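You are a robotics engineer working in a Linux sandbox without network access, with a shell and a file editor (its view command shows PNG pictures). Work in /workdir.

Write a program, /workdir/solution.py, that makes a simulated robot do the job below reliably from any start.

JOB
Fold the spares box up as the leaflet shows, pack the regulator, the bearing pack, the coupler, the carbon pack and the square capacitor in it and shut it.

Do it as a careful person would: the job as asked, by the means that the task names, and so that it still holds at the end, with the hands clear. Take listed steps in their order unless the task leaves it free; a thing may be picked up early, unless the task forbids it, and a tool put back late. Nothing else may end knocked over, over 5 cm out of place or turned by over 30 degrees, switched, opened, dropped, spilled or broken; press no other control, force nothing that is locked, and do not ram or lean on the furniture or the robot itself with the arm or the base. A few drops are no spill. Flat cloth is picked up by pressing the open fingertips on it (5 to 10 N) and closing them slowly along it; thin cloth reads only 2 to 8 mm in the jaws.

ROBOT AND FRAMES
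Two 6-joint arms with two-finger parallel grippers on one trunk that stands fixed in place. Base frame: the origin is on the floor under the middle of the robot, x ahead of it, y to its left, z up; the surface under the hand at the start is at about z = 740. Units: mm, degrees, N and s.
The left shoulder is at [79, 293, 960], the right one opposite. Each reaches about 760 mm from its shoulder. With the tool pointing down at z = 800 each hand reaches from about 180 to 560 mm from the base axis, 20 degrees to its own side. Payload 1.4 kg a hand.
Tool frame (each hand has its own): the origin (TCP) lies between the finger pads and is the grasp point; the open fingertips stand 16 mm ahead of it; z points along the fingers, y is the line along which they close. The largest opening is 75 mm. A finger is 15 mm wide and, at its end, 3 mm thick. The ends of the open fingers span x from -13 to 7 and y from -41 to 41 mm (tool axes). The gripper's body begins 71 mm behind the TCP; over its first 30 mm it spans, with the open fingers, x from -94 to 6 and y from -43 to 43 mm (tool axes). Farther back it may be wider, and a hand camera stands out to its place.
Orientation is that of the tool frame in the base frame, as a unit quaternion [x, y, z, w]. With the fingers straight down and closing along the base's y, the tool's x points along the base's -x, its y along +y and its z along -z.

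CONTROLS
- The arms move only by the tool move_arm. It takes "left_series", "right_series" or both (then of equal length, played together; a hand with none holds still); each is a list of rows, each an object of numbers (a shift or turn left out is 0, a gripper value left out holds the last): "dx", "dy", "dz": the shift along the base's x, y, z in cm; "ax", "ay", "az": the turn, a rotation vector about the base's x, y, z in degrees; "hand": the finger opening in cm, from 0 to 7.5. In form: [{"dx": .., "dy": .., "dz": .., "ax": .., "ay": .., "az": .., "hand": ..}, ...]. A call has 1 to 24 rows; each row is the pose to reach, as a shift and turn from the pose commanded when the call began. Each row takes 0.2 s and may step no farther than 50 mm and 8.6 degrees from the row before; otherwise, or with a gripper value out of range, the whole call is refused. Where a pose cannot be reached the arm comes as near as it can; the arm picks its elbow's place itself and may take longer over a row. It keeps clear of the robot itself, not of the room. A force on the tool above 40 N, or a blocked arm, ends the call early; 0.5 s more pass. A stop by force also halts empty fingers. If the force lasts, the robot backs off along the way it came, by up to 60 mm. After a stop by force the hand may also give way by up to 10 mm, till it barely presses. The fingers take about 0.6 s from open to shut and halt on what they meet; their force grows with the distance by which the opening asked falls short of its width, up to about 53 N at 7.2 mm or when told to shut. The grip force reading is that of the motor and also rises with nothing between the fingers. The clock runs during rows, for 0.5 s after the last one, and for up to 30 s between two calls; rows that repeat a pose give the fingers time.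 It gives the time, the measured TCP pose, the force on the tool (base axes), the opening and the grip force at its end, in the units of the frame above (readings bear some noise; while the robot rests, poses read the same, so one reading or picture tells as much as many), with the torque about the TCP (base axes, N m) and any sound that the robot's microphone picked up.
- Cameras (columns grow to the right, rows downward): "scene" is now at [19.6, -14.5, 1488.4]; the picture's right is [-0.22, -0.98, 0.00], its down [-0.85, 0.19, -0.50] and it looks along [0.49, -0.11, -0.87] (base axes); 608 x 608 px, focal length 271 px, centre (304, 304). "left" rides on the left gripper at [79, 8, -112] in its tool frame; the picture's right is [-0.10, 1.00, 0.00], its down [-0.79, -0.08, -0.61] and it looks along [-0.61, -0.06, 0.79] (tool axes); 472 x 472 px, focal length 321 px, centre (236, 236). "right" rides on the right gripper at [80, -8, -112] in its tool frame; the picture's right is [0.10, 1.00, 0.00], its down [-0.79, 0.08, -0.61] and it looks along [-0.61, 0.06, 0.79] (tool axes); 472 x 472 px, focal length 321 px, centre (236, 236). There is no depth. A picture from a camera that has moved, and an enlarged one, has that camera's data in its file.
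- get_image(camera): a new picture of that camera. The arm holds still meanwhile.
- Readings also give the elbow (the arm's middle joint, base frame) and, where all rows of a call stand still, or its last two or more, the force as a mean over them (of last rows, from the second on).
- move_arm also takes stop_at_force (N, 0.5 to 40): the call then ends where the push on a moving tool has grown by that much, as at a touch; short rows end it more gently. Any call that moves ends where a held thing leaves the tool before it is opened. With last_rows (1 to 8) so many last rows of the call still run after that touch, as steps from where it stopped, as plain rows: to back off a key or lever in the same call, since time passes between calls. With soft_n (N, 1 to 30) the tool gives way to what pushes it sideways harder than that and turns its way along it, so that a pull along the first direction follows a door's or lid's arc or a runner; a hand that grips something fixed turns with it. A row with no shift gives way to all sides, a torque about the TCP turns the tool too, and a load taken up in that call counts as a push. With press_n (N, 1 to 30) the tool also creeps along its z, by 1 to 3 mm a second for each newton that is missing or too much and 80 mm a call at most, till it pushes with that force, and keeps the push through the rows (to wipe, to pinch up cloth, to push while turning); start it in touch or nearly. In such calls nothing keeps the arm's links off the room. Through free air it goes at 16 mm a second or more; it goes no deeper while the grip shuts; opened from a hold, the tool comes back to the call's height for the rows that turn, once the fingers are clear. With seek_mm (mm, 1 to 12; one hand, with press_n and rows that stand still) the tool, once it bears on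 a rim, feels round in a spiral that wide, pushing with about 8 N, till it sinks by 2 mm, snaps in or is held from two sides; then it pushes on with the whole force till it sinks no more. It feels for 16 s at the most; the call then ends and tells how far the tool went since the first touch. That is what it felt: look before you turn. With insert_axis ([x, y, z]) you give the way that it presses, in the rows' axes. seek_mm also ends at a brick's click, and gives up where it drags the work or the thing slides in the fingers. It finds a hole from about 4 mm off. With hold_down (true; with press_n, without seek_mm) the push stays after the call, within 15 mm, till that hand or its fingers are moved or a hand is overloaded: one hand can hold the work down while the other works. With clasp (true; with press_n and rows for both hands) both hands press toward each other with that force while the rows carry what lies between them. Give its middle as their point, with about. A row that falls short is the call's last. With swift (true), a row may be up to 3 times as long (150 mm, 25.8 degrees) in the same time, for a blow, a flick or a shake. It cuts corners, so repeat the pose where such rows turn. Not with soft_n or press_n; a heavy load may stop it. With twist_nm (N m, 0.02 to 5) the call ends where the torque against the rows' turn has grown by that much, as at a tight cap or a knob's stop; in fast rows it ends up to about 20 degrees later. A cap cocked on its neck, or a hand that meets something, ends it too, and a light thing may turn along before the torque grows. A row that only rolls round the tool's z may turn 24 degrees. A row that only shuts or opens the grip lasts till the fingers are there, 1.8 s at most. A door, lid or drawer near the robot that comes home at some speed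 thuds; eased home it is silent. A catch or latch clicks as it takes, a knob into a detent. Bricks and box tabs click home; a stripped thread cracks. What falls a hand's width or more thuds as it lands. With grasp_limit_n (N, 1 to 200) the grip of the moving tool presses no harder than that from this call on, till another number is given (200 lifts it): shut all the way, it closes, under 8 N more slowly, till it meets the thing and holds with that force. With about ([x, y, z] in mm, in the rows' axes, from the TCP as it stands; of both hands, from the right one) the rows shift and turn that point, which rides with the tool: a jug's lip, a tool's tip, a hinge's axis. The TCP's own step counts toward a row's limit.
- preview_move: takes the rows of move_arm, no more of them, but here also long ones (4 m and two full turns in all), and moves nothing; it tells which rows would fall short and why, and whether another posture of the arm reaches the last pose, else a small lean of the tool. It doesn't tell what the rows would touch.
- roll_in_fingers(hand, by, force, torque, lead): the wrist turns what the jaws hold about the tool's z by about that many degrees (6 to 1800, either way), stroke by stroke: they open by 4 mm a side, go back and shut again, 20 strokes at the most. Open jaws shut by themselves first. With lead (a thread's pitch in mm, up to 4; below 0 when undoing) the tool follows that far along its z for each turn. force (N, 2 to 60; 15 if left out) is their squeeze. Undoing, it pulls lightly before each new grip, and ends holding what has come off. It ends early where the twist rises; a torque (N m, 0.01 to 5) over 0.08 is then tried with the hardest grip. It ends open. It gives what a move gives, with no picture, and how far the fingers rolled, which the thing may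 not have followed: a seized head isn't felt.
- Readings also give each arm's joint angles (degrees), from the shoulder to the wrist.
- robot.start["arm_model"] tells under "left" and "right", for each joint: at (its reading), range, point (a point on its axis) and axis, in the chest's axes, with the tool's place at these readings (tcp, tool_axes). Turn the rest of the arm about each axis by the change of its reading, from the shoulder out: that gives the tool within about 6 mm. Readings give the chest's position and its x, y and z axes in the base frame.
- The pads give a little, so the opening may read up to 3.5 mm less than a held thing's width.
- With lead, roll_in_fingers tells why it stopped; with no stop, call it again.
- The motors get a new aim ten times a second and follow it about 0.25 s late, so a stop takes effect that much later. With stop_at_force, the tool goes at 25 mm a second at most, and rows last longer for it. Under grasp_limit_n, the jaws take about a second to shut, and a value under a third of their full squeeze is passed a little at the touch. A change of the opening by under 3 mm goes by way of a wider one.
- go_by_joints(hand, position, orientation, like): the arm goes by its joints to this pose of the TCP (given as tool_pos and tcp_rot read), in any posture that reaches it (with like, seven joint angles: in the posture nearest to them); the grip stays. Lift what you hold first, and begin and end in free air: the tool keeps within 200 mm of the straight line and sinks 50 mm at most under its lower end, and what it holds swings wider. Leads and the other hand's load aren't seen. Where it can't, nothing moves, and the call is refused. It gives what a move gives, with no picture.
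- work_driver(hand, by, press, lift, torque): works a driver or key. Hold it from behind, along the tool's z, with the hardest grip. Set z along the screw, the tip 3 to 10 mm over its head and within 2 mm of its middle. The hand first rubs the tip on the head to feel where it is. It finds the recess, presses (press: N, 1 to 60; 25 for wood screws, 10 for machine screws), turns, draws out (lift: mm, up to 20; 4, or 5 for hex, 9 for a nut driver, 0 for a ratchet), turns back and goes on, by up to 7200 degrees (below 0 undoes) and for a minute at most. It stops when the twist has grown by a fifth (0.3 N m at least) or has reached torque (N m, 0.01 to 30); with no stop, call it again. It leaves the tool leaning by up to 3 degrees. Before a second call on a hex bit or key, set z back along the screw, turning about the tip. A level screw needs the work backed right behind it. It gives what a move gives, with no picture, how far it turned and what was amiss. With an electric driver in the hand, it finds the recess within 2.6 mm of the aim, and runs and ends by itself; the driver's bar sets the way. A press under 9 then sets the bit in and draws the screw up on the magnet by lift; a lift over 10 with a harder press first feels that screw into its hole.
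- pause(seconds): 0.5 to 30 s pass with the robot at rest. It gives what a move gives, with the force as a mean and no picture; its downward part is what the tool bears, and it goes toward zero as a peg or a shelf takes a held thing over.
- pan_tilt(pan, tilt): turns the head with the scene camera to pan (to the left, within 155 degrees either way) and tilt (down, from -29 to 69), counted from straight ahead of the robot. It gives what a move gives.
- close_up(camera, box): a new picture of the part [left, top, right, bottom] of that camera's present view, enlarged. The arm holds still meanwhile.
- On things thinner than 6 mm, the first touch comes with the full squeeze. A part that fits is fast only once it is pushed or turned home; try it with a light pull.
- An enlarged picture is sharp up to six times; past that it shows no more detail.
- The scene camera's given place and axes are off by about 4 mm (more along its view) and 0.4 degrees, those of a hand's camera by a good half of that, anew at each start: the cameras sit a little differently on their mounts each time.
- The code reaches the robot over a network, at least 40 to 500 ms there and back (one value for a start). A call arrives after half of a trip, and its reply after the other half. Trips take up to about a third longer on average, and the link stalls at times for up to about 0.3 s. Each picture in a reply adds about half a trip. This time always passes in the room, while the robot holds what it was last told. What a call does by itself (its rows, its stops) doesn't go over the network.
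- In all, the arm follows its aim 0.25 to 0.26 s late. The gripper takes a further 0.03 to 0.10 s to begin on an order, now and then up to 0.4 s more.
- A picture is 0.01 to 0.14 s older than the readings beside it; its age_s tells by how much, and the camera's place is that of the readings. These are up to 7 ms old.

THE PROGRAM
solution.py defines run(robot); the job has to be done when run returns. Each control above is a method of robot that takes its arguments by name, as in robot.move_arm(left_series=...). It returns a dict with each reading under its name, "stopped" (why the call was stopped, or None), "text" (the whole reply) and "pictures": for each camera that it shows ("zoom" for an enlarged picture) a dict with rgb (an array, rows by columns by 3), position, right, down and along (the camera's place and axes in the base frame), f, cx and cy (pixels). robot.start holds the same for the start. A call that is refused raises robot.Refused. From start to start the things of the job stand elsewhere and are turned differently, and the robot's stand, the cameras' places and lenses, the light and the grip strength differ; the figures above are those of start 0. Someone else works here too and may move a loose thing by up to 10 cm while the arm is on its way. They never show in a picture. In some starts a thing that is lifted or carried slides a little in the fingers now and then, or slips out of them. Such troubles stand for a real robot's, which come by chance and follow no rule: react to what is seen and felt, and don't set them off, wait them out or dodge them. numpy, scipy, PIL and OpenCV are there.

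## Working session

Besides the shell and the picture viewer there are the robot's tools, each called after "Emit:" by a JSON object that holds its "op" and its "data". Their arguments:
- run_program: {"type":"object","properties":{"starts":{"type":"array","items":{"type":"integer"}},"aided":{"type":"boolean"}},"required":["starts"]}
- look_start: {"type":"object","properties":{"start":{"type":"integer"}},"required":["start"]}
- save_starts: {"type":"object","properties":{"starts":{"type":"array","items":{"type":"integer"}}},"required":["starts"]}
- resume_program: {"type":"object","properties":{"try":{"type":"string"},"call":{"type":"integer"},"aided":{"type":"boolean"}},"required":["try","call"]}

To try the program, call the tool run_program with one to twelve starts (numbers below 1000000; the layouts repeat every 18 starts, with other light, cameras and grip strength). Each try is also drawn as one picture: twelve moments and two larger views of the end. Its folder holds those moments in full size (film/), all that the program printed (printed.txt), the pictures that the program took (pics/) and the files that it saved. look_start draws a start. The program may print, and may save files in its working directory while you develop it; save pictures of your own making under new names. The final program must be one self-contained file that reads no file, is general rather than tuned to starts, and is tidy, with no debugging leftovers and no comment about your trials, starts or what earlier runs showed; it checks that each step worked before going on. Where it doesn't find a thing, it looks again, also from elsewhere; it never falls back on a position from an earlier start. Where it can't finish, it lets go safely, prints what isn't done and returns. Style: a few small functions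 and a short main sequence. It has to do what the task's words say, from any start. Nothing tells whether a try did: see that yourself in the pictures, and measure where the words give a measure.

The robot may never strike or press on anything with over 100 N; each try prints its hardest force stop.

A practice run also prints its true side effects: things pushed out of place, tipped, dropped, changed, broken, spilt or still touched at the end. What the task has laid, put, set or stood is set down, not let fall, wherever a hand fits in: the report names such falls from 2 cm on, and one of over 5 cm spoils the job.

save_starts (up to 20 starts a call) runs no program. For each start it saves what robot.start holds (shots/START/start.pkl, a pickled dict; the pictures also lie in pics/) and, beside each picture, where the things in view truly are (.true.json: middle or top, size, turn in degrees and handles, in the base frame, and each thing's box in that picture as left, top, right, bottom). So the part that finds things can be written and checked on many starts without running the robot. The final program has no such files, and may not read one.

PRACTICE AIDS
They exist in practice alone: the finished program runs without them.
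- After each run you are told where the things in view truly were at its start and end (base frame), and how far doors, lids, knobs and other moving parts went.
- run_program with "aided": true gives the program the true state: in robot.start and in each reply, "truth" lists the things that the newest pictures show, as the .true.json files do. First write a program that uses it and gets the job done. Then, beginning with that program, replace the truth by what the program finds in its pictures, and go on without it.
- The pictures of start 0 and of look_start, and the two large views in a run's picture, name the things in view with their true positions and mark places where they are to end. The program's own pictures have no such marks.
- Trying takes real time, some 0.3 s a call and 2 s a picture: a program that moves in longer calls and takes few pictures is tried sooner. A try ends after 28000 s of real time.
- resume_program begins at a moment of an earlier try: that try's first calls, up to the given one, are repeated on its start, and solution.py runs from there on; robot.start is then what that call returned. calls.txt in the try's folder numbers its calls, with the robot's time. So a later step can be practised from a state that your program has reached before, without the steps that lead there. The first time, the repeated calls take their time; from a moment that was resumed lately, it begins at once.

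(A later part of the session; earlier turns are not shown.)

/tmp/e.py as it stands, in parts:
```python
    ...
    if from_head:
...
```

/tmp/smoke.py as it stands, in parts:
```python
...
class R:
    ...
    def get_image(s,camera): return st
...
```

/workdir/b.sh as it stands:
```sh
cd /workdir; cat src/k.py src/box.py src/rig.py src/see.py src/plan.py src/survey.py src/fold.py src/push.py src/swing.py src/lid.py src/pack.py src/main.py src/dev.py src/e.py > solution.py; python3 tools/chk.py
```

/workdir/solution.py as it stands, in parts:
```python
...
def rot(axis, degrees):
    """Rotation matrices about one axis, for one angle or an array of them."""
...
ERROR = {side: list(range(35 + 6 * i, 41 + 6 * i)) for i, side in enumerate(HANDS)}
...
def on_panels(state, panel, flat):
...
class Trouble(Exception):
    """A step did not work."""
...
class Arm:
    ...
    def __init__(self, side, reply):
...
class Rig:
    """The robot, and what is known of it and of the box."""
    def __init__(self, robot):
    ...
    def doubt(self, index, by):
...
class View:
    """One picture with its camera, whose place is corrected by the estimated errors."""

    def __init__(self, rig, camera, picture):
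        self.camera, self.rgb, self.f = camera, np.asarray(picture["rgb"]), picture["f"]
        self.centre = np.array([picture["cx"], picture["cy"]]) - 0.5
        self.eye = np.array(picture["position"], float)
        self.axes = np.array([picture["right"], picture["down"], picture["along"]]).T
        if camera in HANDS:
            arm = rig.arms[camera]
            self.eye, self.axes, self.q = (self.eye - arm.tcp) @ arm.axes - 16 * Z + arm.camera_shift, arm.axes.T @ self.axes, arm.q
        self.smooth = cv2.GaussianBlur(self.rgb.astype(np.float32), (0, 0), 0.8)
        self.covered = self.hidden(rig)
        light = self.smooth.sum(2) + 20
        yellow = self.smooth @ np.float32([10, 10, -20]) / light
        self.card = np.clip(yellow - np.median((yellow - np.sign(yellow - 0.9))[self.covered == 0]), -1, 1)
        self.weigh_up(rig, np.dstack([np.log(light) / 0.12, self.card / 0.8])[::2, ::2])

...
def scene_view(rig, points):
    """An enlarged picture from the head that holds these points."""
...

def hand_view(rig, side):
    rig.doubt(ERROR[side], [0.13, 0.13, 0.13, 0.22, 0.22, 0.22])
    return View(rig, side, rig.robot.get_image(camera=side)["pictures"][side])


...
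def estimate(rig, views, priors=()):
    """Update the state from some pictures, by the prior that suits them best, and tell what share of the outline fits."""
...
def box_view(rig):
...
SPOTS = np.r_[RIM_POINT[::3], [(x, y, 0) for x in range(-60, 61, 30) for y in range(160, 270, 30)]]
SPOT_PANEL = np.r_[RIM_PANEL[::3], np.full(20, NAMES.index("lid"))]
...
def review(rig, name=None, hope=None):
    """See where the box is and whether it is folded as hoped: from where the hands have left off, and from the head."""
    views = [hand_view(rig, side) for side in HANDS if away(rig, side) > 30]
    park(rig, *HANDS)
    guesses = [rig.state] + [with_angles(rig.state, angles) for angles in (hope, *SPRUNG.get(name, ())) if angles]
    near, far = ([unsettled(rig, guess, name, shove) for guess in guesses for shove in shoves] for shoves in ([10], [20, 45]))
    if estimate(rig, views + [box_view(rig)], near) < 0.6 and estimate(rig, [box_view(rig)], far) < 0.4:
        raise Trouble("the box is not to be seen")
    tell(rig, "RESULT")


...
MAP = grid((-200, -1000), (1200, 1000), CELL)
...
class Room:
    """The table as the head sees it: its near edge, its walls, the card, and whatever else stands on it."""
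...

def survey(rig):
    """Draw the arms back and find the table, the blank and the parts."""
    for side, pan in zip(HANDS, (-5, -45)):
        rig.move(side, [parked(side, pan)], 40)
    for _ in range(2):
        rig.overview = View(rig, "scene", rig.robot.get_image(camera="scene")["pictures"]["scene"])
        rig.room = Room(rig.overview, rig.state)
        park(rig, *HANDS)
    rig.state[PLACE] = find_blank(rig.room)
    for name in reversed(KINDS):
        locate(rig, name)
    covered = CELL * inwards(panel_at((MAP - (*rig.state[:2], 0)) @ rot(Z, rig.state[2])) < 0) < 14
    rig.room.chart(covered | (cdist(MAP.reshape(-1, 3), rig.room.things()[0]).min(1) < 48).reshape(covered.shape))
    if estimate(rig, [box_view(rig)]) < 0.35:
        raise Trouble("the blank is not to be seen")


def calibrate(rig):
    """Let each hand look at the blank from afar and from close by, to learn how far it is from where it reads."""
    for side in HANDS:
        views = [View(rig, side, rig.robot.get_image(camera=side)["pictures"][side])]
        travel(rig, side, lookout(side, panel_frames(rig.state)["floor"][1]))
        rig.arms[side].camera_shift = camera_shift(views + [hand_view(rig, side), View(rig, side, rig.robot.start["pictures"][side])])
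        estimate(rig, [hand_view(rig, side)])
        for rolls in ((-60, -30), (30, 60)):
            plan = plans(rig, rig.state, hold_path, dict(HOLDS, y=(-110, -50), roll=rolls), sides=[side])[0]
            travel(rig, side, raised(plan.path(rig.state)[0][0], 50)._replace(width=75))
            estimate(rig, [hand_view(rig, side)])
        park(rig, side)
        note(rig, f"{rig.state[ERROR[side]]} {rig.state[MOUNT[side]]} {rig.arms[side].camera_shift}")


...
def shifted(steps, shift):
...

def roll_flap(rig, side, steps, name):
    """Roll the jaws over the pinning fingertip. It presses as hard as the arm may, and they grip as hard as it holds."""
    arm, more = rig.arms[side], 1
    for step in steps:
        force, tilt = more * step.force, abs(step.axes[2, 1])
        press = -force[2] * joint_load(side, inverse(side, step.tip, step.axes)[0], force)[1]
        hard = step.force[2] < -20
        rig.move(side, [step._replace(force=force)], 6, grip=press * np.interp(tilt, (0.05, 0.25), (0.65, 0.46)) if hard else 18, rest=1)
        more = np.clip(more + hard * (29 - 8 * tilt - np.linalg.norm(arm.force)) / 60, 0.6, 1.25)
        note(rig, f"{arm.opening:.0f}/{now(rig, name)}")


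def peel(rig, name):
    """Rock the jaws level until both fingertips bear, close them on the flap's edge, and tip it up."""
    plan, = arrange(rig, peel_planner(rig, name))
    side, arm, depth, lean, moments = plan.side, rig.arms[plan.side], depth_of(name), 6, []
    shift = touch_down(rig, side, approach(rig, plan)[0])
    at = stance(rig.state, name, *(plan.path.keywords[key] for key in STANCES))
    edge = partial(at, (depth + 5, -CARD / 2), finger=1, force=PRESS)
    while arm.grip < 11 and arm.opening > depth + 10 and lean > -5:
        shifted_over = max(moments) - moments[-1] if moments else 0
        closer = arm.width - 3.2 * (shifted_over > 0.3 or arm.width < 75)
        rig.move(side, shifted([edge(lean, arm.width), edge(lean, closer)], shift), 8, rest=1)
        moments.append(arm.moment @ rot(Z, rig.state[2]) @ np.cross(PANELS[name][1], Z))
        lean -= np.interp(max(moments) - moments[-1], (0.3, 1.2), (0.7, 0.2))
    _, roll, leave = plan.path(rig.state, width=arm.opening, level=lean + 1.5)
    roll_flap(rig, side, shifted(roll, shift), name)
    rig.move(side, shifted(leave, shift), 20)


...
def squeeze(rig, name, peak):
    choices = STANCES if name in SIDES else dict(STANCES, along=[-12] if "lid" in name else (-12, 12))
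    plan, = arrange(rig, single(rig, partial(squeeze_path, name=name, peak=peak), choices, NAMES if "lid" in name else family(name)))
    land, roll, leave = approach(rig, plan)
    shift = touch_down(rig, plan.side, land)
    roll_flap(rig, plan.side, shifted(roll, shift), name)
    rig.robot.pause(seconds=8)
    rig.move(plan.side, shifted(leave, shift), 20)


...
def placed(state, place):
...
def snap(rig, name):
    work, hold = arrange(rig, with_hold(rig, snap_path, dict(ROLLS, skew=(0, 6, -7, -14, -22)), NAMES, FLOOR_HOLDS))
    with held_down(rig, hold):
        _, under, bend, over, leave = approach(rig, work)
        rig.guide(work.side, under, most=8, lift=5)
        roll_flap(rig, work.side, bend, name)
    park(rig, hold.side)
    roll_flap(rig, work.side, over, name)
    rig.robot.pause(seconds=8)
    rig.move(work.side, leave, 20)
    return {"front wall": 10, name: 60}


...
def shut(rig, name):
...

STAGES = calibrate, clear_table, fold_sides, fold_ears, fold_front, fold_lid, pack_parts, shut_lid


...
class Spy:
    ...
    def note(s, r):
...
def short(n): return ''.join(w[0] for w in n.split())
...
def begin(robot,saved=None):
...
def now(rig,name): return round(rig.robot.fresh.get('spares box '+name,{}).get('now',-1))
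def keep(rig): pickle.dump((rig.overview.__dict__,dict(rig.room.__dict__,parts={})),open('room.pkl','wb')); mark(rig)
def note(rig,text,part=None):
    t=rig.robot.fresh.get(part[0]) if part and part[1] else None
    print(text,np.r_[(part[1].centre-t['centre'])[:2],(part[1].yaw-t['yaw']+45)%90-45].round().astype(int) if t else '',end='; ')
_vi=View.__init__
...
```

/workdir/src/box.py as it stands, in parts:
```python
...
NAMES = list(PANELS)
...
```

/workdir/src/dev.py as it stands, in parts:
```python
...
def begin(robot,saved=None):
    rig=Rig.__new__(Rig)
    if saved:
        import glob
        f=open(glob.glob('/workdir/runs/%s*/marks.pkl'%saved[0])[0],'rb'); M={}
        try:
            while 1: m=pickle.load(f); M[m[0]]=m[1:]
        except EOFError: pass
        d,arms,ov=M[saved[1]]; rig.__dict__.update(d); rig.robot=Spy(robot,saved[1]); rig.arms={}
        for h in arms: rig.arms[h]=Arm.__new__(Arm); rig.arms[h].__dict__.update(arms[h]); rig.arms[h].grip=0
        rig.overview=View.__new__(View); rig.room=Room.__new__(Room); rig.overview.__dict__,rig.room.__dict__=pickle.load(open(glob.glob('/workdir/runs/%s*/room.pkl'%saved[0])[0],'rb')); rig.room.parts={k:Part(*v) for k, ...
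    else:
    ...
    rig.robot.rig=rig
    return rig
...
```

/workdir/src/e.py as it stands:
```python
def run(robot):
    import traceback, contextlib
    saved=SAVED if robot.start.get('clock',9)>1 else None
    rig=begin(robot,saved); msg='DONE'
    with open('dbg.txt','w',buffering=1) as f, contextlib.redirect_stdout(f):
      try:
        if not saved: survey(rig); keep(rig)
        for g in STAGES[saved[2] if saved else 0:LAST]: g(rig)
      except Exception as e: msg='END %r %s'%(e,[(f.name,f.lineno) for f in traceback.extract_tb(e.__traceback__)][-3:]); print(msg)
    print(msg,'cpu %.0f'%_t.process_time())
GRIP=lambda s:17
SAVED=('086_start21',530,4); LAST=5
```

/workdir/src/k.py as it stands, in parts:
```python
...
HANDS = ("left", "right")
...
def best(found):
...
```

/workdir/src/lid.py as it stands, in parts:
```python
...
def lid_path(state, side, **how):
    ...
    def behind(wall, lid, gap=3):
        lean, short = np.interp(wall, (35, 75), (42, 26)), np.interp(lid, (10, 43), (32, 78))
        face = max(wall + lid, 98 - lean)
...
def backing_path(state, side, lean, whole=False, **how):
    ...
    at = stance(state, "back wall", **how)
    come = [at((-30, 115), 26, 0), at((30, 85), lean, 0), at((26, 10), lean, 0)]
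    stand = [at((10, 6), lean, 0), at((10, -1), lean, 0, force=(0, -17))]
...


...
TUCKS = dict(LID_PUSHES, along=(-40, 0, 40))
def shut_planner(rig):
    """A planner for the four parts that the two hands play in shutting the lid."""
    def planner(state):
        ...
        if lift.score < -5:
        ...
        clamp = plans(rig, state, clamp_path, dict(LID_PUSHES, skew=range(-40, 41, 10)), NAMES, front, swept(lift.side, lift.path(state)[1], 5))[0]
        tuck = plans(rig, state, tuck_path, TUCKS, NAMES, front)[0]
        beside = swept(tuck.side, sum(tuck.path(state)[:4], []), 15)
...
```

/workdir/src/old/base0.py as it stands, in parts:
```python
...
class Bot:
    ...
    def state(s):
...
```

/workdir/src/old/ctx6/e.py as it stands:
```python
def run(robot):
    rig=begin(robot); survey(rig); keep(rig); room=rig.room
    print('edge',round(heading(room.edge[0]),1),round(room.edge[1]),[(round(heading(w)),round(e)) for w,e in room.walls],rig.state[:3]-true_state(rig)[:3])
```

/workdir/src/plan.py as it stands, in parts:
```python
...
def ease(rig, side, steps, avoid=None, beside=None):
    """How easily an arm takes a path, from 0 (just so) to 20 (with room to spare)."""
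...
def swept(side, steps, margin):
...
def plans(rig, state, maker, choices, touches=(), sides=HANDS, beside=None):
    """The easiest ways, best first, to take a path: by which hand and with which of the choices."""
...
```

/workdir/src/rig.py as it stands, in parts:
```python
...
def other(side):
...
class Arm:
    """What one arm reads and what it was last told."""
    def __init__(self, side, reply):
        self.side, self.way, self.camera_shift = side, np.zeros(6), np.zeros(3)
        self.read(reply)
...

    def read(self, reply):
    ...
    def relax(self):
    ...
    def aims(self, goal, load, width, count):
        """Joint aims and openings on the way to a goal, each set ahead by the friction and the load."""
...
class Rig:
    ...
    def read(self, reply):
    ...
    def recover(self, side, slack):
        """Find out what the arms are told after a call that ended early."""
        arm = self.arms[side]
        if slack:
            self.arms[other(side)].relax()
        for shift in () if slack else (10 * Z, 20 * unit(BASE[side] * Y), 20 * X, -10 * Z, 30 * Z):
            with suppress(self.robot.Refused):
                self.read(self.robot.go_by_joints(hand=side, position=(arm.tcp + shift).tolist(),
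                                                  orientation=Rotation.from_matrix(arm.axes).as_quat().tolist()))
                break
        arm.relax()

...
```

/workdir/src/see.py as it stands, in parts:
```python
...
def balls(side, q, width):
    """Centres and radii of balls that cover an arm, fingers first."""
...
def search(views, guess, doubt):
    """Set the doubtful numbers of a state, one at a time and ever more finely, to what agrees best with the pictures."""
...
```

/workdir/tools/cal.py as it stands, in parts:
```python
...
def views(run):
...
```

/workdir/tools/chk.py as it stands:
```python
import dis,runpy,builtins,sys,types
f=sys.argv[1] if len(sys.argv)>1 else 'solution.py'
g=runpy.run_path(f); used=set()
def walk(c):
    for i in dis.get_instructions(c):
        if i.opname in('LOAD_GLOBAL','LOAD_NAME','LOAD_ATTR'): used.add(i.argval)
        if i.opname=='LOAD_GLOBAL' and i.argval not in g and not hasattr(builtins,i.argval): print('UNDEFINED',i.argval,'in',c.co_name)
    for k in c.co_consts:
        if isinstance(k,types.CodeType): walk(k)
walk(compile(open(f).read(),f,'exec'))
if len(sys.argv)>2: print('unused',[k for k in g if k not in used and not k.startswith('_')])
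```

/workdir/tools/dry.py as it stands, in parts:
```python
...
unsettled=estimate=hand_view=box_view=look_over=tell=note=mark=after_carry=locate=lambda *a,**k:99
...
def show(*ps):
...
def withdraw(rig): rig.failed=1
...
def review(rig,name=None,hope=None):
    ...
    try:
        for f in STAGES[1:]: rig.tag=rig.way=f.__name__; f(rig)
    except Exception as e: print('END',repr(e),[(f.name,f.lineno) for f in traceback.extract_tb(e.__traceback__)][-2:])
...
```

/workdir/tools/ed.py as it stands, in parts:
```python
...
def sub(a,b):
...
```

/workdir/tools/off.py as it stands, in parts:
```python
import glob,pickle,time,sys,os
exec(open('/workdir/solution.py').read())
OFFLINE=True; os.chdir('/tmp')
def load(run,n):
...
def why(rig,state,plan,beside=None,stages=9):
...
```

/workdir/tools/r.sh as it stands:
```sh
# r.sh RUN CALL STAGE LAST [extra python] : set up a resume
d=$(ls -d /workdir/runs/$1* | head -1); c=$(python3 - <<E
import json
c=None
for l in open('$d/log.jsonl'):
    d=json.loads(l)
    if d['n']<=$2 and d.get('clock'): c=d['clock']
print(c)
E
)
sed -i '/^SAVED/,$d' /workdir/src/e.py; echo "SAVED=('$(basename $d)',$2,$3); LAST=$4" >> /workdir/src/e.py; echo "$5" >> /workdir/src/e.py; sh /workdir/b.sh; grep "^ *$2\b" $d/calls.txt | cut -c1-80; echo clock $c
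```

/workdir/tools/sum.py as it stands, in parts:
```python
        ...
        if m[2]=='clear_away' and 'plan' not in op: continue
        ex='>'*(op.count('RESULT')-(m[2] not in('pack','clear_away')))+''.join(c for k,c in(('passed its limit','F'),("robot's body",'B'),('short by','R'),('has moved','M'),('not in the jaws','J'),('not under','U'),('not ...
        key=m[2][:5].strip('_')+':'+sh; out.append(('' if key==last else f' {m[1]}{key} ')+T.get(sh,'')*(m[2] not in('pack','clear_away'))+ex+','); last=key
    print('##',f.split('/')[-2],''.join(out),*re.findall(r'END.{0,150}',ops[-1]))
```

```bash
cd /workdir; cat runs/088*/dbg.txt | cut -c1-200; sh tools/r.sh 086_start21 530 4 5
```

```text
<794 k0.7 lf70>78 rlw92>85> [794] RESULT  box [346, -124, 15] llw=90 l=-1 lf=70 rlw=92 wt=81

== [794] shut lid   plan l5 al=0 fl=0 sk=30 | r20 al=0 fl=180 sk=0 | r19 al=-40 fl=180 sk=0 | l15 al=40 fl=0 sk=0 le=24
<796 k1.0 lf70>78 rlw92>85> <799 k0.7 lf70>78 rlw92>85> [800] lid w0 g37 F[-1 -1 -4] at[ -3 269  32] dp[-3  2  2] box [346, -124, 15] bw=25 fw=90 iw=99 lbe=84 lfe=90 ls=89 rbe=85 rfe=90 rs=89
[802] lid w0 g37 F[  8 -11  -1] at[  0  47 155] dp[0 0 1] box [346, -124, 15] l=21
[803] lid w24 g1 F[ 8 -3 -3] at[  1 -77  51] dp[ 1 -2  1] box [347, -128, 14] iw=97 l=20
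[804] lid w0 g37 F[  9 -13  -2] at[ 1 17 93] dp[ 1 -2 -2] box [347, -128, 14] bw=90 l=59
[805] lid w24 g0 F[-1  0  4] at[   1 -119  154] dp[1 2 2] box [347, -128, 14] lbe=90 rbe=90
<807 k1.0 rlw92>85> <809 k1.0 rlw92>85> lid: the right arm was stopped: : row 1 (row 1: the arm would meet the other arm; short by 14.0 mm and 1.0 degrees)
right joints all
<818 k0.7 bw85>43> [818] RESULT  box [350, -135, 13] bw=85 l=30

== [818] shut lid   plan l15 al=0 fl=0 sk=20 | r20 al=0 fl=180 sk=0 | r18 al=0 fl=180 sk=0 | l14 al=0 fl=0 sk=10 le=24
<823 k0.8 llw90>65> [824] lid w0 g41 F[-1 -2 -4] at[ -2 228 104] dp[-2  2  1] box [350, -136, 13] bw=44 iw=99 lbe=85 rbe=86
[826] lid w0 g41 F[  8 -12   1] at[  2  43 156] dp[ 2 -5  3] box [350, -136, 13] l=45
[827] lid w24 g0 F[ 6 -3 -2] at[  1 -72  60] dp[ 1  4 11] box [350, -135, 13] iw=97
[828] lid w0 g40 F[  9 -13  -2] at[ 2 18 95] dp[ 2 -1  1] box [350, -135, 13] bw=90 l=58
[829] lid w24 g0 F[-2  1  4] at[   1 -119  160] dp[1 2 9] box [350, -135, 13] lbe=90 rbe=90
<831 k0.9 l58>42> lid: the right arm was stopped: : row 7 (row 7: the arm would meet the other arm; short by 7.0 mm and 0.0 degrees)
right joints allo
<850 k0.8 bw90>43> [850] RESULT  box [352, -152, 10] l=30

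== [850] shut lid   plan l19 al=0 fl=0 sk=10 | r18 al=0 fl=180 sk=0 | r18 al=0 fl=180 sk=0 | l10 al=0 fl=0 sk=0 le=16
[856] lid w0 g41 F[ 0 -2 -4] at[ -2 225 124] dp[-2 -2 22] box [352, -155, 10] bw=44 iw=98 lbe=85 rbe=86
[858] lid w0 g41 F[  6 -10   0] at[  3  33 184] dp[  3 -15  32] box [352, -155, 10] l=51
[859] lid w24 g0 F[ 8 -6 -2] at[ -2 -76  55] dp[-2  0  6] box [352, -152, 10] iw=97 wt=82
[860] lid w0 g41 F[  5 -15 -13] at[ 11   4 168] dp[ 11 -15  76] box [359, -162, 6] fw=90 lfe=91 l=61 rlw=91
[861] lid w24 g0 F[0 1 5] at[  -1 -121  157] dp[-1  1  5] box [359, -162, 6] fw=89 lfe=90 llw=87 l=60 rbe=109 rlw=88
<863 k0.5 bw44>92 lf70>81 rbe111>90 llw87>94[-1 14  0]> <865 k0.4 bw44>92 rbe122>90 rlw84>91 llw84>94[-1 14  0]> lid: the right arm was stopped: : row 8 (row 8: the arm would meet the other arm; short
right joints allo
<874 k0.7 rbe123>86 rlw84>101 llw84>78> [874] RESULT  box [369, -153, 7] llw=84 l=32 rbe=123 rlw=84
END Trouble('the lid does not stay folded') [('run', 1970), ('shut_lid', 1887), ('fold', 1799)]
530 1391.3 s close_up
clock 1390.9
```

Emit:
{"op": "resume_program", "data": {"try": "086_start21", "call": 530, "aided": true}}

```text
start 21: the program ran to its end; ended at 1519 s after 58 calls; force stops 1, the hardest at 40 N; side effects: none; picture: runs/089_start21/film.png
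truly, at the start (base frame, mm): spares box middle [325.0, -72.0, 741.0], turned 146.0 degrees; regulator middle [578.0, -85.0, 756.0], turned 69.0 degrees; spares box inside top [324.0, -74.0, 743.0], turned 146.0 degrees; bearing pack middle [466.0, 173.0, 749.0], turned 76.0 degrees; coupler middle [389.0, 74.0, 753.0], turned 165.0 degrees; carbon pack middle [714.0, -15.0, 750.0], turned -122.0 degrees; square capacitor middle [571.0, 58.0, 757.0], turned -144.0 degrees; spares box back wall middle [265.0, -159.0, 741.0], turned to -0.0 degrees (shut 90.0, open 0.0); spares box right front ear middle [290.0, 82.0, 741.0], turned to -0.0 degrees (shut 90.0, open 0.0); spares box left back ear middle [360.0, -224.0, 741.0], turned to 0.0 degrees (shut 90.0, open 0.0); spares box inner wall middle [415.0, 60.0, 741.0], turned to 0.0 degrees (shut 90.0, open 0.0); spares box lid middle [208.0, -242.0, 741.0], turned to 0.0 degrees (shut 90.0, open 0.0); spares box left side middle [420.0, -138.0, 741.0], turned to -0.0 degrees (shut 90.0, open 0.0); spares box wall top middle [400.0, 38.0, 741.0], turned to 0.0 degrees (shut 90.0, open 0.0); spares box left lid wing middle [293.0, -305.0, 741.0], turned to 0.0 degrees (shut 90.0, open 0.0); spares box front wall middle [384.0, 15.0, 741.0], turned to -0.0 degrees (shut 90.0, open 0.0)
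truly, at the end (base frame, mm): spares box middle [310.0, -61.0, 741.0], turned 137.0 degrees; regulator middle [598.0, -159.0, 756.0], turned 89.0 degrees; spares box inside top [309.0, -62.0, 743.0], turned 137.0 degrees; bearing pack middle [466.0, 173.0, 749.0], turned 76.0 degrees; coupler middle [634.0, -82.0, 750.0], turned 92.0 degrees; carbon pack middle [714.0, -15.0, 750.0], turned -122.0 degrees; square capacitor middle [675.0, -199.0, 757.0], turned 171.0 degrees; leaflet middle [438.0, -411.0, 873.0], turned -136.0 degrees; yellow pole coil middle [101.0, -545.0, 755.0], turned -140.0 degrees; red pole coil middle [164.0, -607.0, 755.0], turned -144.0 degrees; spares box left lid wing middle [244.0, -286.0, 742.0], turned to 0.2 degrees (shut 90.0, open 0.0); blue pole coil middle [46.0, -600.0, 755.0], turned -129.0 degrees; yellow pole coil middle [226.0, -669.0, 755.0], turned -135.0 degrees; red pole coil middle [108.0, -662.0, 755.0], turned -127.0 degrees; spares box lid middle [169.0, -211.0, 742.0], turned to -0.0 degrees (shut 90.0, open 0.0)
truly, parts that move: spares box back wall turns from 90 (shut) to 0 (open) degrees: -0 at the start, -1.7 to 0.2 on the way, 0 at the end; spares box right front ear turns from 90 (shut) to 0 (open) degrees: -0 at the start, -26.9 to 168.7 on the way, 89.6 at the end; spares box left back ear turns from 90 (shut) to 0 (open) degrees: 0 at the start, -2 to 156.1 on the way, 87.2 at the end; spares box inner wall turns from 90 (shut) to 0 (open) degrees: 0 at the start, 0 to 110.1 on the way, 97.2 at the end; spares box lid turns from 90 (shut) to 0 (open) degrees: 0 at the start, -0.2 to 0.1 on the way, -0 at the end; spares box left side turns from 90 (shut) to 0 (open) degrees: -0 at the start, -0 to 135.4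 on the way, 88.8 at the end; spares box wall top turns from 90 (shut) to 0 (open) degrees: 0 at the start, -0.1 to 102.4 on the way, 81.9 at the end; spares box left lid wing turns from 90 (shut) to 0 (open) degrees: 0 at the start, 0 to 0.2 on the way, 0.2 at the end
DONE cpu 16
```

```bash
cd /workdir; cat runs/089*/dbg.txt | cut -c1-200
```

```text
== [530] roll_wall wall top [538] RESULT  box [317, -62, 136] fw=47 iw=1 lbe=88 lfe=88 ls=81 rbe=92 rfe=95 wt=57
  plan l16 al=-10 fl=0 sk=-12 | r9 x=-50 y=15 ro=-80 le=15 sw=0
[562] guide w48 g1 F[-9  0 -9] at[ 10 -62  47] dp[0 2 3] box [317, -63, 136] fw=90 iw=10 lfe=104 ls=84 rs=86 wt=70
SLACK (left hand): the held thing left  ; SLACK (left hand): the held thing left  ; [576] guide w27 g3 F[-2  0 -3] at[  8 -70  21] dp[-2  0  4] box [317, -62, 136] tilt2 fw=88 iw=55 lfe=90 ls=90 rfe=9
[577] home w27 g3 F[-9  3 -4] at[ 11 -71  13] dp[ 1  4 -3] box [313, -61, 136] iw=61
[578] home w24 g17 F[6 0 0] at[ 11 -71  14] dp[ 1  7 -3] box [313, -61, 136] fw=91 iw=72 lfe=92 rfe=92 wt=88
[579] home w19 g19 F[10 -1 -2] at[ 12 -72  18] dp[ 2 10  1] box [312, -62, 136] tilt2 iw=90 ls=89 wt=76
[580] home w11 g7 F[ 0 -1 -5] at[ 11 -74  17] dp[ 1 11 -1] box [311, -63, 135] tilt1 iw=110 lfe=91 rfe=91 rs=88 wt=69
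[581] home w10 g28 F[-3  0 -7] at[ 11 -74  17] dp[ 1 10 -1] box [311, -63, 135] tilt1 wt=71
[582] home w9 g27 F[10  0  1] at[ 14 -80  14] dp[ 4 -2 -5] box [315, -57, 136] tilt1 lfe=90 rfe=90
[583] home w9 g28 F[3 0 1] at[ 14 -81  15] dp[ 4 -3 -5] box [314, -58, 136] tilt4 
  SOUND 584 heard click, click
[584] soft w9 g9 F[  4   1 -19] at[ 16 -78  -1] dp[  6   1 -12] box [313, -58, 136] fw=90 iw=98 wt=82
[588] RESULT  box [310, -61, 137] iw=97
```

```bash
cd /workdir; sed -n '810,818p;832,850p' runs/088*/calls.txt | tr '\n' ';'; python3 - <<'E'
import json,glob
for l in open(glob.glob('/workdir/runs/088*/log.jsonl')[0]):
    d=json.loads(l)
    if (832<=d['n']<=850 or 810<=d['n']<=817) and d['call'] in('move_arm','go_by_joints'):
        t=d['text']; print(d['n'],d['call'],d['left_tool_pos'],d['right_tool_pos'],t[t.find('as the arm can'):][:150].split('\n')[0] if 'as the arm can' in t else '')
    if d['n']==832: print(d['text'][:1500])
E
```

```text
810 1938.5 s move_arm;811 1939.4 s go_by_joints;812 1941.4 s move_arm;813 1941.6 s get_image;814 1942.0 s get_image;815 1947.7 s move_arm;816 1950.4 s move_arm;817 1955.4 s move_arm;818 1955.6 s close_up;832 2002.6 s move_arm;833 2002.8 s get_image;834 2005.4 s move_arm;835 2006.3 s go_by_joints;836 2007.6 s move_arm;837 2009.6 s move_arm;838 2010.8 s go_by_joints;839 2011.0 s get_image;840 2011.3 s get_image;841 2017.0 s move_arm;842 2018.8 s move_arm;843 2024.1 s move_arm;844 2024.3 s close_up;845 2038.8 s move_arm;846 2039.0 s get_image;847 2044.7 s move_arm;848 2049.5 s move_arm;849 2049.7 s get_image;850 2052.7 s move_arm;810 move_arm [346.7, -106.0, 846.8] [398.2, -169.3, 911.9] as the arm can: row 1 (row 1: the arm would meet the other arm; short by 14.0 mm and 1.0 degrees)
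811 go_by_joints [346.7, -106.0, 846.8] [397.6, -169.5, 915.4] 
812 move_arm [363.3, -85.0, 894.8] [397.1, -169.7, 916.3] 
815 move_arm [353.8, 253.3, 1138.3] [397.2, -169.7, 916.7] 
816 move_arm [280.0, 290.2, 1118.7] [397.4, -169.6, 917.0] 
817 move_arm [280.0, 290.5, 1118.1] [215.9, -453.0, 1120.2] 
832 move_arm [351.9, -115.4, 849.0] [361.7, -186.3, 920.2] 
clock: 2002.6
left_tool_pos: [351.9, -115.4, 849.0]
left_tcp_rot: [-0.104, 0.956, -0.234, -0.141]
left_ft_force: [-9.9, 9.3, 1.9]
left_moment: [0.03, 0.1, -0.07]
left_width: 0.0
left_gripper_force: 40.9
left_joint angles: [41.8, 55.6, 0.0, 61.8, 52.4, 59.9, 56.8]
left_elbow: [237.1, 141.1, 1108.9]
right_tool_pos: [361.7, -186.3, 920.2]
right_tcp_rot: [-0.122, 0.993, -0.004, -0.008]
right_ft_force: [-9.5, -4.3, -1.1]
right_moment: [0.1, -0.09, 0.08]
right_width: 74.6
right_gripper_force: 0.0
right_joint angles: [20.0, 22.8, 0.0, 91.0, 67.3, 90.2, 6.0]
right_elbow: [174.8, -258.0, 1203.2]
right joints allow a turn about the tool's z of: [110.0, -130.0]
chest position: [0.0, 0.2, 960.1]
chest axes: [[1.0, 0.0, 0.0], [0.0, 1.0, 0.0], [0.0, 0.0, 1.0]]
head pan, tilt: [-8.1, 60.7]
834 move_arm [351.7, -115.7, 848.7] [362.5, -185.0, 872.0] as the arm can: row 7 (row 7: the arm would meet the other arm; short by 7.0 mm and 0.0 degrees)
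835 go_by_joints [351.8, -115.7, 848.7] [359.8, -186.0, 873.6] 
836 move_arm [352.6, -115.1, 857.5] [359.6, -186.0, 874.4] as the arm can: row 3 (row 3: the arm would meet the other arm; short by 16.0 mm and 0.0 degrees)
842 move_arm [352.4, -114.9, 858.0] [359.7, -185.9, 874.6] as the arm can: row 1 (row 1: the arm would meet the other arm; short by 10.0 mm and 2.0 degrees)
844 go_by_joints [352.6, -115.2, 858.2] [360.8, -202.5, 871.7] 
847 move_arm [314.0, 295.8, 1143.1] [360.8, -203.1, 871.7] 
848 move_arm [279.7, 290.7, 1140.1] [360.7, -203.1, 871.7] 
849 move_arm [279.7, 289.7, 1139.7] [213.6, -457.4, 1116.0] 
```

```bash
cd /workdir; cat > /tmp/e5.py <<'E'
exec(open('/workdir/tools/ed.py').read())
sub('''            aims = aims[int(re.search(r"row (\\d+)|$", stop)[1] or 24):]
''','''            aims = aims[int(re.search(r"row (\\d+)|$", stop)[1] or 24):]
        if arm.unsure:
            self.recover(side, False)
''')
sub('''        if slack:
            self.arms[other(side)].relax()
''','''        arm.unsure = not slack
        if slack:
            self.arms[other(side)].relax()
''')
sub('''as_quat().tolist()))
                break''','''as_quat().tolist()))
                arm.unsure = False
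                break''')
sub('''        self.side, self.way, self.camera_shift = side, np.zeros(6), np.zeros(3)''','''        self.side, self.way, self.camera_shift, self.unsure = side, np.zeros(6), np.zeros(3), False''')
sub("rig.arms[h].grip=0","rig.arms[h].grip=0; rig.arms[h].unsure=False")
sub("lean, short = np.interp(wall, (35, 75), (42, 26)),","lean, short = np.interp(wall + lid, (35, 83, 120, 148), (42, 26, 26, 44)),")
sub("come = [at((-30, 115), 26, 0), at((30, 85), lean, 0)","come = [at((-25, 110), 40, 0), at((30, 85), lean, 0)")
sub("tuck = plans(rig, state, tuck_path, TUCKS, NAMES, front)[0]","tuck = plans(rig, state, tuck_path, TUCKS, NAMES, front, swept(lift.side, lift.path(state)[2][-1:], 0))[0]")
E
python3 /tmp/e5.py; sh b.sh; cat > /tmp/t3.py <<'E'
exec(open('/workdir/tools/off.py').read())
import json
for run,ns in (('087',(808,810)),('088',(808,810,832,834,836)),('086_start18',range(793,880)),('086_start23',range(771,800))):
  o=[]
  for l in open(glob.glob('/workdir/runs/%s*/log.jsonl'%run)[0]):
    d=json.loads(l)
    if d['n'] in ns and d['call']=='move_arm':
        B=[balls(h,Arm(h,d).q,d[h+'_width']) for h in HANDS]; g=cdist(B[0][0],B[1][0])-B[0][1][:,None]-B[1][1]
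        if g.min()<25: o.append((d['n'],int(g.min()),*map(int,np.unravel_index(g.argmin(),g.shape))))
  print(run,o)
rig=load('086_start18',793); st=rig.state
lift,clamp,tuck,back=shut_planner(rig)(st); show(lift,clamp,tuck,back)
b=swept(lift.side, lift.path(st)[2][-1:], 0)
for k in range(1,6): print(why(rig,st,tuck,b,k))
E
OMP_NUM_THREADS=1 python3 /tmp/t3.py
```

```text
087 [(808, 0, 9, 4), (810, 1, 9, 4)]
088 [(808, 1, 9, 4), (810, 1, 9, 4), (832, 7, 9, 4), (834, -5, 9, 6), (836, -7, 5, 4)]
086_start18 [(819, 18, 9, 2), (821, 7, 5, 4), (854, 3, 11, 4), (856, -4, 5, 4)]
086_start23 []
  plan l5 al=0 fl=0 sk=30 | r20 al=0 fl=180 sk=0 | r-13 al=40 fl=180 sk=0 | l17 al=40 fl=0 sk=0 le=16
r-13 [40, 180, 0] slack26@0,3/26 room195@1,7 plate36@1 table406@1,0 mate21@1,6
r-13 [40, 180, 0] slack26@0,3/26 room195@1,7 plate24@3 table374@3,0 mate1@3,6
r-13 [40, 180, 0] slack26@0,3/26 room183@5,7 plate16@5 table289@5,1 mate1@3,6
r-13 [40, 180, 0] slack26@0,3/26 room173@6,7 plate8@8 table259@8,0 mate-11@8,6
r-13 [40, 180, 0] slack26@0,3/26 room173@6,7 plate8@8 table259@8,0 mate-11@8,6
```

```bash
cd /workdir; cat > /tmp/e6.py <<'E'
exec(open('/workdir/tools/ed.py').read())
sub("        tuck = plans(rig, state, tuck_path, TUCKS, NAMES, front, swept(lift.side, lift.path(state)[2][-1:], 0))[0]",
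'''        beside = swept(lift.side, lift.path(state)[2][-1:], 10)
        tuck = best(plan._replace(score=min(plan.score, ease(rig, plan.side, plan.path(state)[0], beside)))
                    for plan in plans(rig, state, tuck_path, TUCKS, NAMES, front))''')
E
python3 /tmp/e6.py; sh tools/r.sh 086_start18 793 7 9; OMP_NUM_THREADS=1 python3 /tmp/t3.py | tail -6 | head -2
```

```text
793 1895.1 s close_up
clock 1894.9
  plan l5 al=0 fl=0 sk=30 | r20 al=0 fl=180 sk=0 | r2 al=40 fl=180 sk=10 | l17 al=40 fl=0 sk=0 le=16
r2 [40, 180, 10] slack15@0,3/16 room184@1,7 plate61@1 table395@1,0 mate11@1,6
```

Emit:
{"op": "resume_program", "data": {"try": "086_start18", "call": 793, "aided": true}}

```text
start 18: the program ran to its end; ended at 2012 s after 43 calls; force stops 0; side effects: none; picture: runs/090_start18/film.png
truly, at the start (base frame, mm): spares box middle [326.0, -203.0, 741.0], turned 117.0 degrees; regulator middle [687.0, -154.0, 756.0], turned 138.0 degrees; spares box inside top [325.0, -204.0, 743.0], turned 117.0 degrees; bearing pack middle [620.0, 15.0, 749.0], turned 155.0 degrees; coupler middle [550.0, 172.0, 750.0], turned -149.0 degrees; carbon pack middle [649.0, 89.0, 750.0], turned 154.0 degrees; square capacitor middle [391.0, 28.0, 757.0], turned -9.0 degrees; spares box right side middle [275.0, -99.0, 741.0], turned to 0.0 degrees (shut 90.0, open 0.0); spares box right front ear middle [371.0, -51.0, 741.0], turned to -0.0 degrees (shut 90.0, open 0.0); spares box front wall middle [421.0, -156.0, 741.0], turned to -0.0 degrees (shut 90.0, open 0.0); spares box right back ear middle [181.0, -146.0, 741.0], turned to 0.0 degrees (shut 90.0, open 0.0); spares box wall top middle [445.0, -143.0, 741.0], turned to -0.0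 degrees (shut 90.0, open 0.0); spares box back wall middle [232.0, -250.0, 741.0], turned to -0.0 degrees (shut 90.0, open 0.0); spares box inner wall middle [469.0, -131.0, 741.0], turned to 0.0 degrees (shut 90.0, open 0.0); spares box left side middle [378.0, -306.0, 741.0], turned to 0.0 degrees (shut 90.0, open 0.0); spares box left front ear middle [474.0, -258.0, 741.0], turned to -0.0 degrees (shut 90.0, open 0.0)
truly, at the end (base frame, mm): spares box middle [368.0, -120.0, 741.0], turned 5.0 degrees; spares box inside top [367.0, -119.0, 743.0], turned 5.0 degrees; yellow pole coil middle [137.0, -580.0, 755.0], turned -140.0 degrees; red pole coil middle [199.0, -643.0, 755.0], turned -144.0 degrees; blue pole coil middle [82.0, -635.0, 755.0], turned -129.0 degrees; leaflet middle [545.0, -468.0, 873.0], turned -117.0 degrees; yellow pole coil middle [261.0, -705.0, 755.0], turned -135.0 degrees; red pole coil middle [144.0, -698.0, 755.0], turned -127.0 degrees; spares box wall top middle [375.0, -198.0, 790.0], turned to 81.8 degrees (shut 90.0, open 0.0)
truly, parts that move: spares box right side turns from 90 (shut) to 0 (open) degrees: 0 at the start, 0 to 89.6 on the way, 89.6 at the end; spares box right front ear turns from 90 (shut) to 0 (open) degrees: -0 at the start, -0 to 89.6 on the way, 89.6 at the end; spares box front wall turns from 90 (shut) to 0 (open) degrees: -0 at the start, -0 to 89.6 on the way, 89.5 at the end; spares box right back ear turns from 90 (shut) to 0 (open) degrees: 0 at the start, 0 to 90 on the way, 89.4 at the end; spares box wall top turns from 90 (shut) to 0 (open) degrees: -0 at the start, -0 to 81.8 on the way, 81.8 at the end; spares box back wall turns from 90 (shut) to 0 (open) degrees: -0 at the start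, -0 to 90.5 on the way, 87.8 at the end; spares box inner wall turns from 90 (shut) to 0 (open) degrees: 0 at the start, 0 to 99 on the way, 97.3 at the end; spares box left side turns from 90 (shut) to 0 (open) degrees: 0 at the start, 0 to 88.8 on the way, 88.8 at the end
DONE cpu 23
```

```bash
cd /workdir; cat runs/090*/dbg.txt | cut -c1-170
```

```text
<794 k0.7 lf70>78 rlw92>85> [794] RESULT  box [346, -124, 15] llw=90 l=-1 lf=70 rlw=92 wt=81

== [794] shut lid <797 k0.9 bw25>19 lf70>78 rlw92>85> [804] RESULT  box [367, -123, 5] bw=25 fw=90 iw=98 lbe=84 ls=89 rbe=85 rs=89
  plan l20 al=0 fl=0 sk=0 | r20 al=0 fl=180 sk=0 | r15 al=-40 fl=180 sk=0 | l17 al=40 fl=0 sk=0 le=16
[810] lid w0 g37 F[-1 -3 -3] at[ -3 265  37] dp[-3  1  0] box [367, -123, 5] iw=99 lfe=90 rfe=90
[812] lid w0 g37 F[ 7 -8 -1] at[  0  48 155] dp[0 0 4] box [367, -123, 5] l=20
[813] lid w24 g1 F[ 9 -3 -3] at[  1 -76  51] dp[ 1 -1  1] box [368, -126, 5] iw=97
[814] lid w0 g37 F[ 0  0 -6] at[-3 19 93] dp[-3 -1  1] box [368, -124, 5] l=56
[815] lid w24 g0 F[1 1 4] at[   0 -120  153] dp[0 2 2] box [368, -124, 5] bw=90 lbe=90 rbe=90
<817 k1.0 llw90>110> <819 k1.0 llw90>110> [822] tuck w72 g1 F[12  5 -1] at[ 43 -36  94] dp[3 5 2] box [368, -124, 5] bw=87 l=67 lf=76
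[823] tuck w62 g1 F[10  8 -2] at[ 42 -24  92] dp[2 4 4] box [367, -120, 6] bw=85 l=71 lf=97 rbe=89
[824] tuck w62 g1 F[-11  -1  -1] at[ 41 -26  77] dp[1 6 2] box [367, -119, 6] bw=86 l=77 lf=98
[825] tuck w62 g2 F[-5  0 -2] at[ 42 -28  66] dp[2 6 3] box [367, -119, 6] l=82 rlw=91
[826] tuck w75 g0 F[-5 -3 -1] at[ 43 -35  61] dp[3 6 1] box [368, -120, 5] bw=88 lf=93
[827] tuck w75 g0 F[10  2 -3] at[ 43 -37  53] dp[ 3  5 -5] box [368, -120, 5] l=91 lf=89
[828] tuck w75 g0 F[ 8  4 -9] at[ 44 -37  50] dp[ 4  5 -2] box [368, -120, 5] l=94 lf=86
<836 k0.9 lf85>52 rlw91>52 llw90>106> [836] RESULT  box [368, -120, 5] 
```

```bash
cd /workdir; cat > /tmp/e7.py <<'E'
exec(open('/workdir/tools/ed.py').read())
sub('''STAGES = calibrate, clear_table, fold_sides, fold_ears, fold_front, fold_lid, pack_parts, shut_lid
''','''def attempt(rig, work):
    """Do one stage of the job, letting go and looking anew after any mishap, and tell whether it got done."""
    for _ in range(3):
        try:
            work(rig)
            return True
        except Exception as trouble:
            print(trouble)
            note(rig, "ATTEMPT")
            with suppress(Exception):
                withdraw(rig)
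                review(rig)
    return False


STAGES = survey, calibrate, clear_table, fold_sides, fold_ears, fold_front, fold_lid, pack_parts, shut_lid


def run(robot):
    rig, left = Rig(robot), list(STAGES)
    while left and attempt(rig, left[0]):
        left.pop(0)
    undone = ", ".join(work.__name__.replace("_", " ") for work in left)
    print(f"Not done: {undone}." if left else "The box is folded, packed and shut.")
''')
sub('''    if estimate(rig, views + [box_view(rig)], near) < 0.6 and estimate(rig, [box_view(rig)], far) < 0.4:
        raise Trouble("the box is not to be seen")
''','''    if estimate(rig, views + [box_view(rig)], near) < 0.6 and estimate(rig, [box_view(rig)], far) < 0.4:
        find_box(rig, name)
''')
sub('''def survey(rig):''','''def find_box(rig, name):
    """Find the box wherever there is card on the table, however it is turned."""
    card = MAP[Room(picture(rig, "scene"), rig.state).card]
    middle = on_panels(placed(rig.state, 0 * Z), SPOT_PANEL, SPOTS).mean(0)
    places = [(*(card.mean(0) - rot(Z, yaw) @ middle)[:2], yaw) for yaw in rig.state[2] + np.arange(-150, 181, 30) if len(card)]
    priors = [unsettled(rig, placed(rig.state, place), name, 25) for place in places]
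    if not priors or estimate(rig, [scene_view(rig, np.r_[card + 40 * (X + Y), card - 40 * (X + Y)])], priors) < 0.4:
        raise Trouble("the box is not to be seen")


def survey(rig):''')
sub('''def hand_view(rig, side):
    rig.doubt(ERROR[side], [0.13, 0.13, 0.13, 0.22, 0.22, 0.22])
    return View(rig, side, rig.robot.get_image(camera=side)["pictures"][side])''','''def picture(rig, camera):
    return View(rig, camera, rig.robot.get_image(camera=camera)["pictures"][camera])


def hand_view(rig, side):
    rig.doubt(ERROR[side], [0.13, 0.13, 0.13, 0.22, 0.22, 0.22])
    return picture(rig, side)''')
sub('''View(rig, "scene", rig.robot.get_image(camera="scene")["pictures"]["scene"])''','''picture(rig, "scene")''')
sub('''[View(rig, side, rig.robot.get_image(camera=side)["pictures"][side])]''','''[picture(rig, side)]''')
sub('''    def __init__(self, rig, camera, picture):
        self.camera, self.rgb, self.f = camera, np.asarray(picture["rgb"]), picture["f"]
        self.centre = np.array([picture["cx"], picture["cy"]]) - 0.5
        self.eye = np.array(picture["position"], float)
        self.axes = np.array([picture["right"], picture["down"], picture["along"]]).T''','''    def __init__(self, rig, camera, shot):
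        self.camera, self.rgb, self.f = camera, np.asarray(shot["rgb"]), shot["f"]
        self.centre = np.array([shot["cx"], shot["cy"]]) - 0.5
        self.eye = np.array(shot["position"], float)
        self.axes = np.array([shot["right"], shot["down"], shot["along"]]).T''')
sub("def roll_flap(rig, side, steps, name):","def roll_flap(rig, side, steps):")
sub("{now(rig, name)}","{now(rig, rig.name)}")
sub("roll_flap(rig, side, shifted(roll, shift), name)","roll_flap(rig, side, shifted(roll, shift))")
sub("roll_flap(rig, plan.side, shifted(roll, shift), name)","roll_flap(rig, plan.side, shifted(roll, shift))")
sub("bend, name)","bend)"); sub("over, name)","over)")
E
python3 /tmp/e7.py; cat > src/e.py <<'E'
def run(robot):
    import traceback, contextlib
    saved=SAVED if robot.start.get('clock',9)>1 else None
    rig=begin(robot,saved); msg='DONE'
    with open('dbg.txt','w',buffering=1) as f, contextlib.redirect_stdout(f):
        for g in STAGES[saved[2]+1 if saved else 0:LAST+1]:
            if not attempt(rig,g): msg='END '+g.__name__; print(msg); break
            if g is survey: keep(rig)
        T=rig.robot.T; print('\nFINAL',' '.join(f"{short(n[11:])}:{t['now']:.0f}" for n,t in sorted(T.items()) if 'now' in t))
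    print(msg,'cpu %.0f'%_t.process_time())
SAVED=None; LAST=9
E
python3 - <<'E'
exec(open('/workdir/tools/ed.py').read())
sub('''def note(rig,text,part=None):
''','''def note(rig,text,part=None):
    if text=='ATTEMPT': import sys,traceback; e=sys.exception(); text+=' %r %s'%(e,[(f.name,f.lineno) for f in traceback.extract_tb(e.__traceback__)][-3:])
''')
E
sed -i "s/('blocked','K'))/('blocked','K'),('ATTEMPT','!A!'))/; s/'END.{0,150}'/'(?:END|FINAL).{0,150}'/" tools/sum.py; sed -i 's/for f in STAGES\[1:\]/for f in STAGES[2:]/' tools/dry.py
cat > tools/prod.py <<'E'
# build the final solution.py (no debugging)
import re,sys
s=''.join(open(f'/workdir/src/{n}.py').read() for n in 'k box rig see plan survey fold push swing lid pack main'.split())
s=re.sub(r'(?m)^ +\[?(tell|note|show|stage|judge)\(.*\n','',s)
open(sys.argv[1] if len(sys.argv)>1 else '/workdir/solution.py','w').write(s)
E
python3 tools/prod.py /tmp/prod.py; python3 tools/chk.py /tmp/prod.py u; wc /tmp/prod.py; sh b.sh
cat > /tmp/t4.py <<'E'
exec(open('/workdir/tools/off.py').read())
sys.path.insert(0,'/workdir/tools'); from w import views
V=[v for v in views('086_start19') if v['camera']=='scene' and v['n']==816][0]
rig=load('086_start19',815); pic=dict(V['pic'],rgb=cv2.imdecode(V['pic']['rgb'],1)); print(rig.state[:3]); rig.state[:3]+=(200,-150,100)
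picture=scene_view=lambda rig,_:View(rig,'scene',pic)
t=time.time(); find_box(rig,None); print(rig.state[:3],time.time()-t)
E
OMP_NUM_THREADS=1 python3 /tmp/t4.py
```

```text
unused ['SENSE', 'ZERO', 'run']
 1912 12224 92987 /tmp/prod.py
[324.6  45.5 194.6]
[324.5  45.4 194.5] 13.238993883132935
```

```bash
cd /workdir; grep -E '^(SENSE|ZERO)' src/k.py >> src/dev.py; sed -i -E '/^(SENSE|ZERO)/d' src/k.py; sh b.sh; tail -2 solution.py
```

```text
    print(msg,'cpu %.0f'%_t.process_time())
SAVED=None; LAST=9
```

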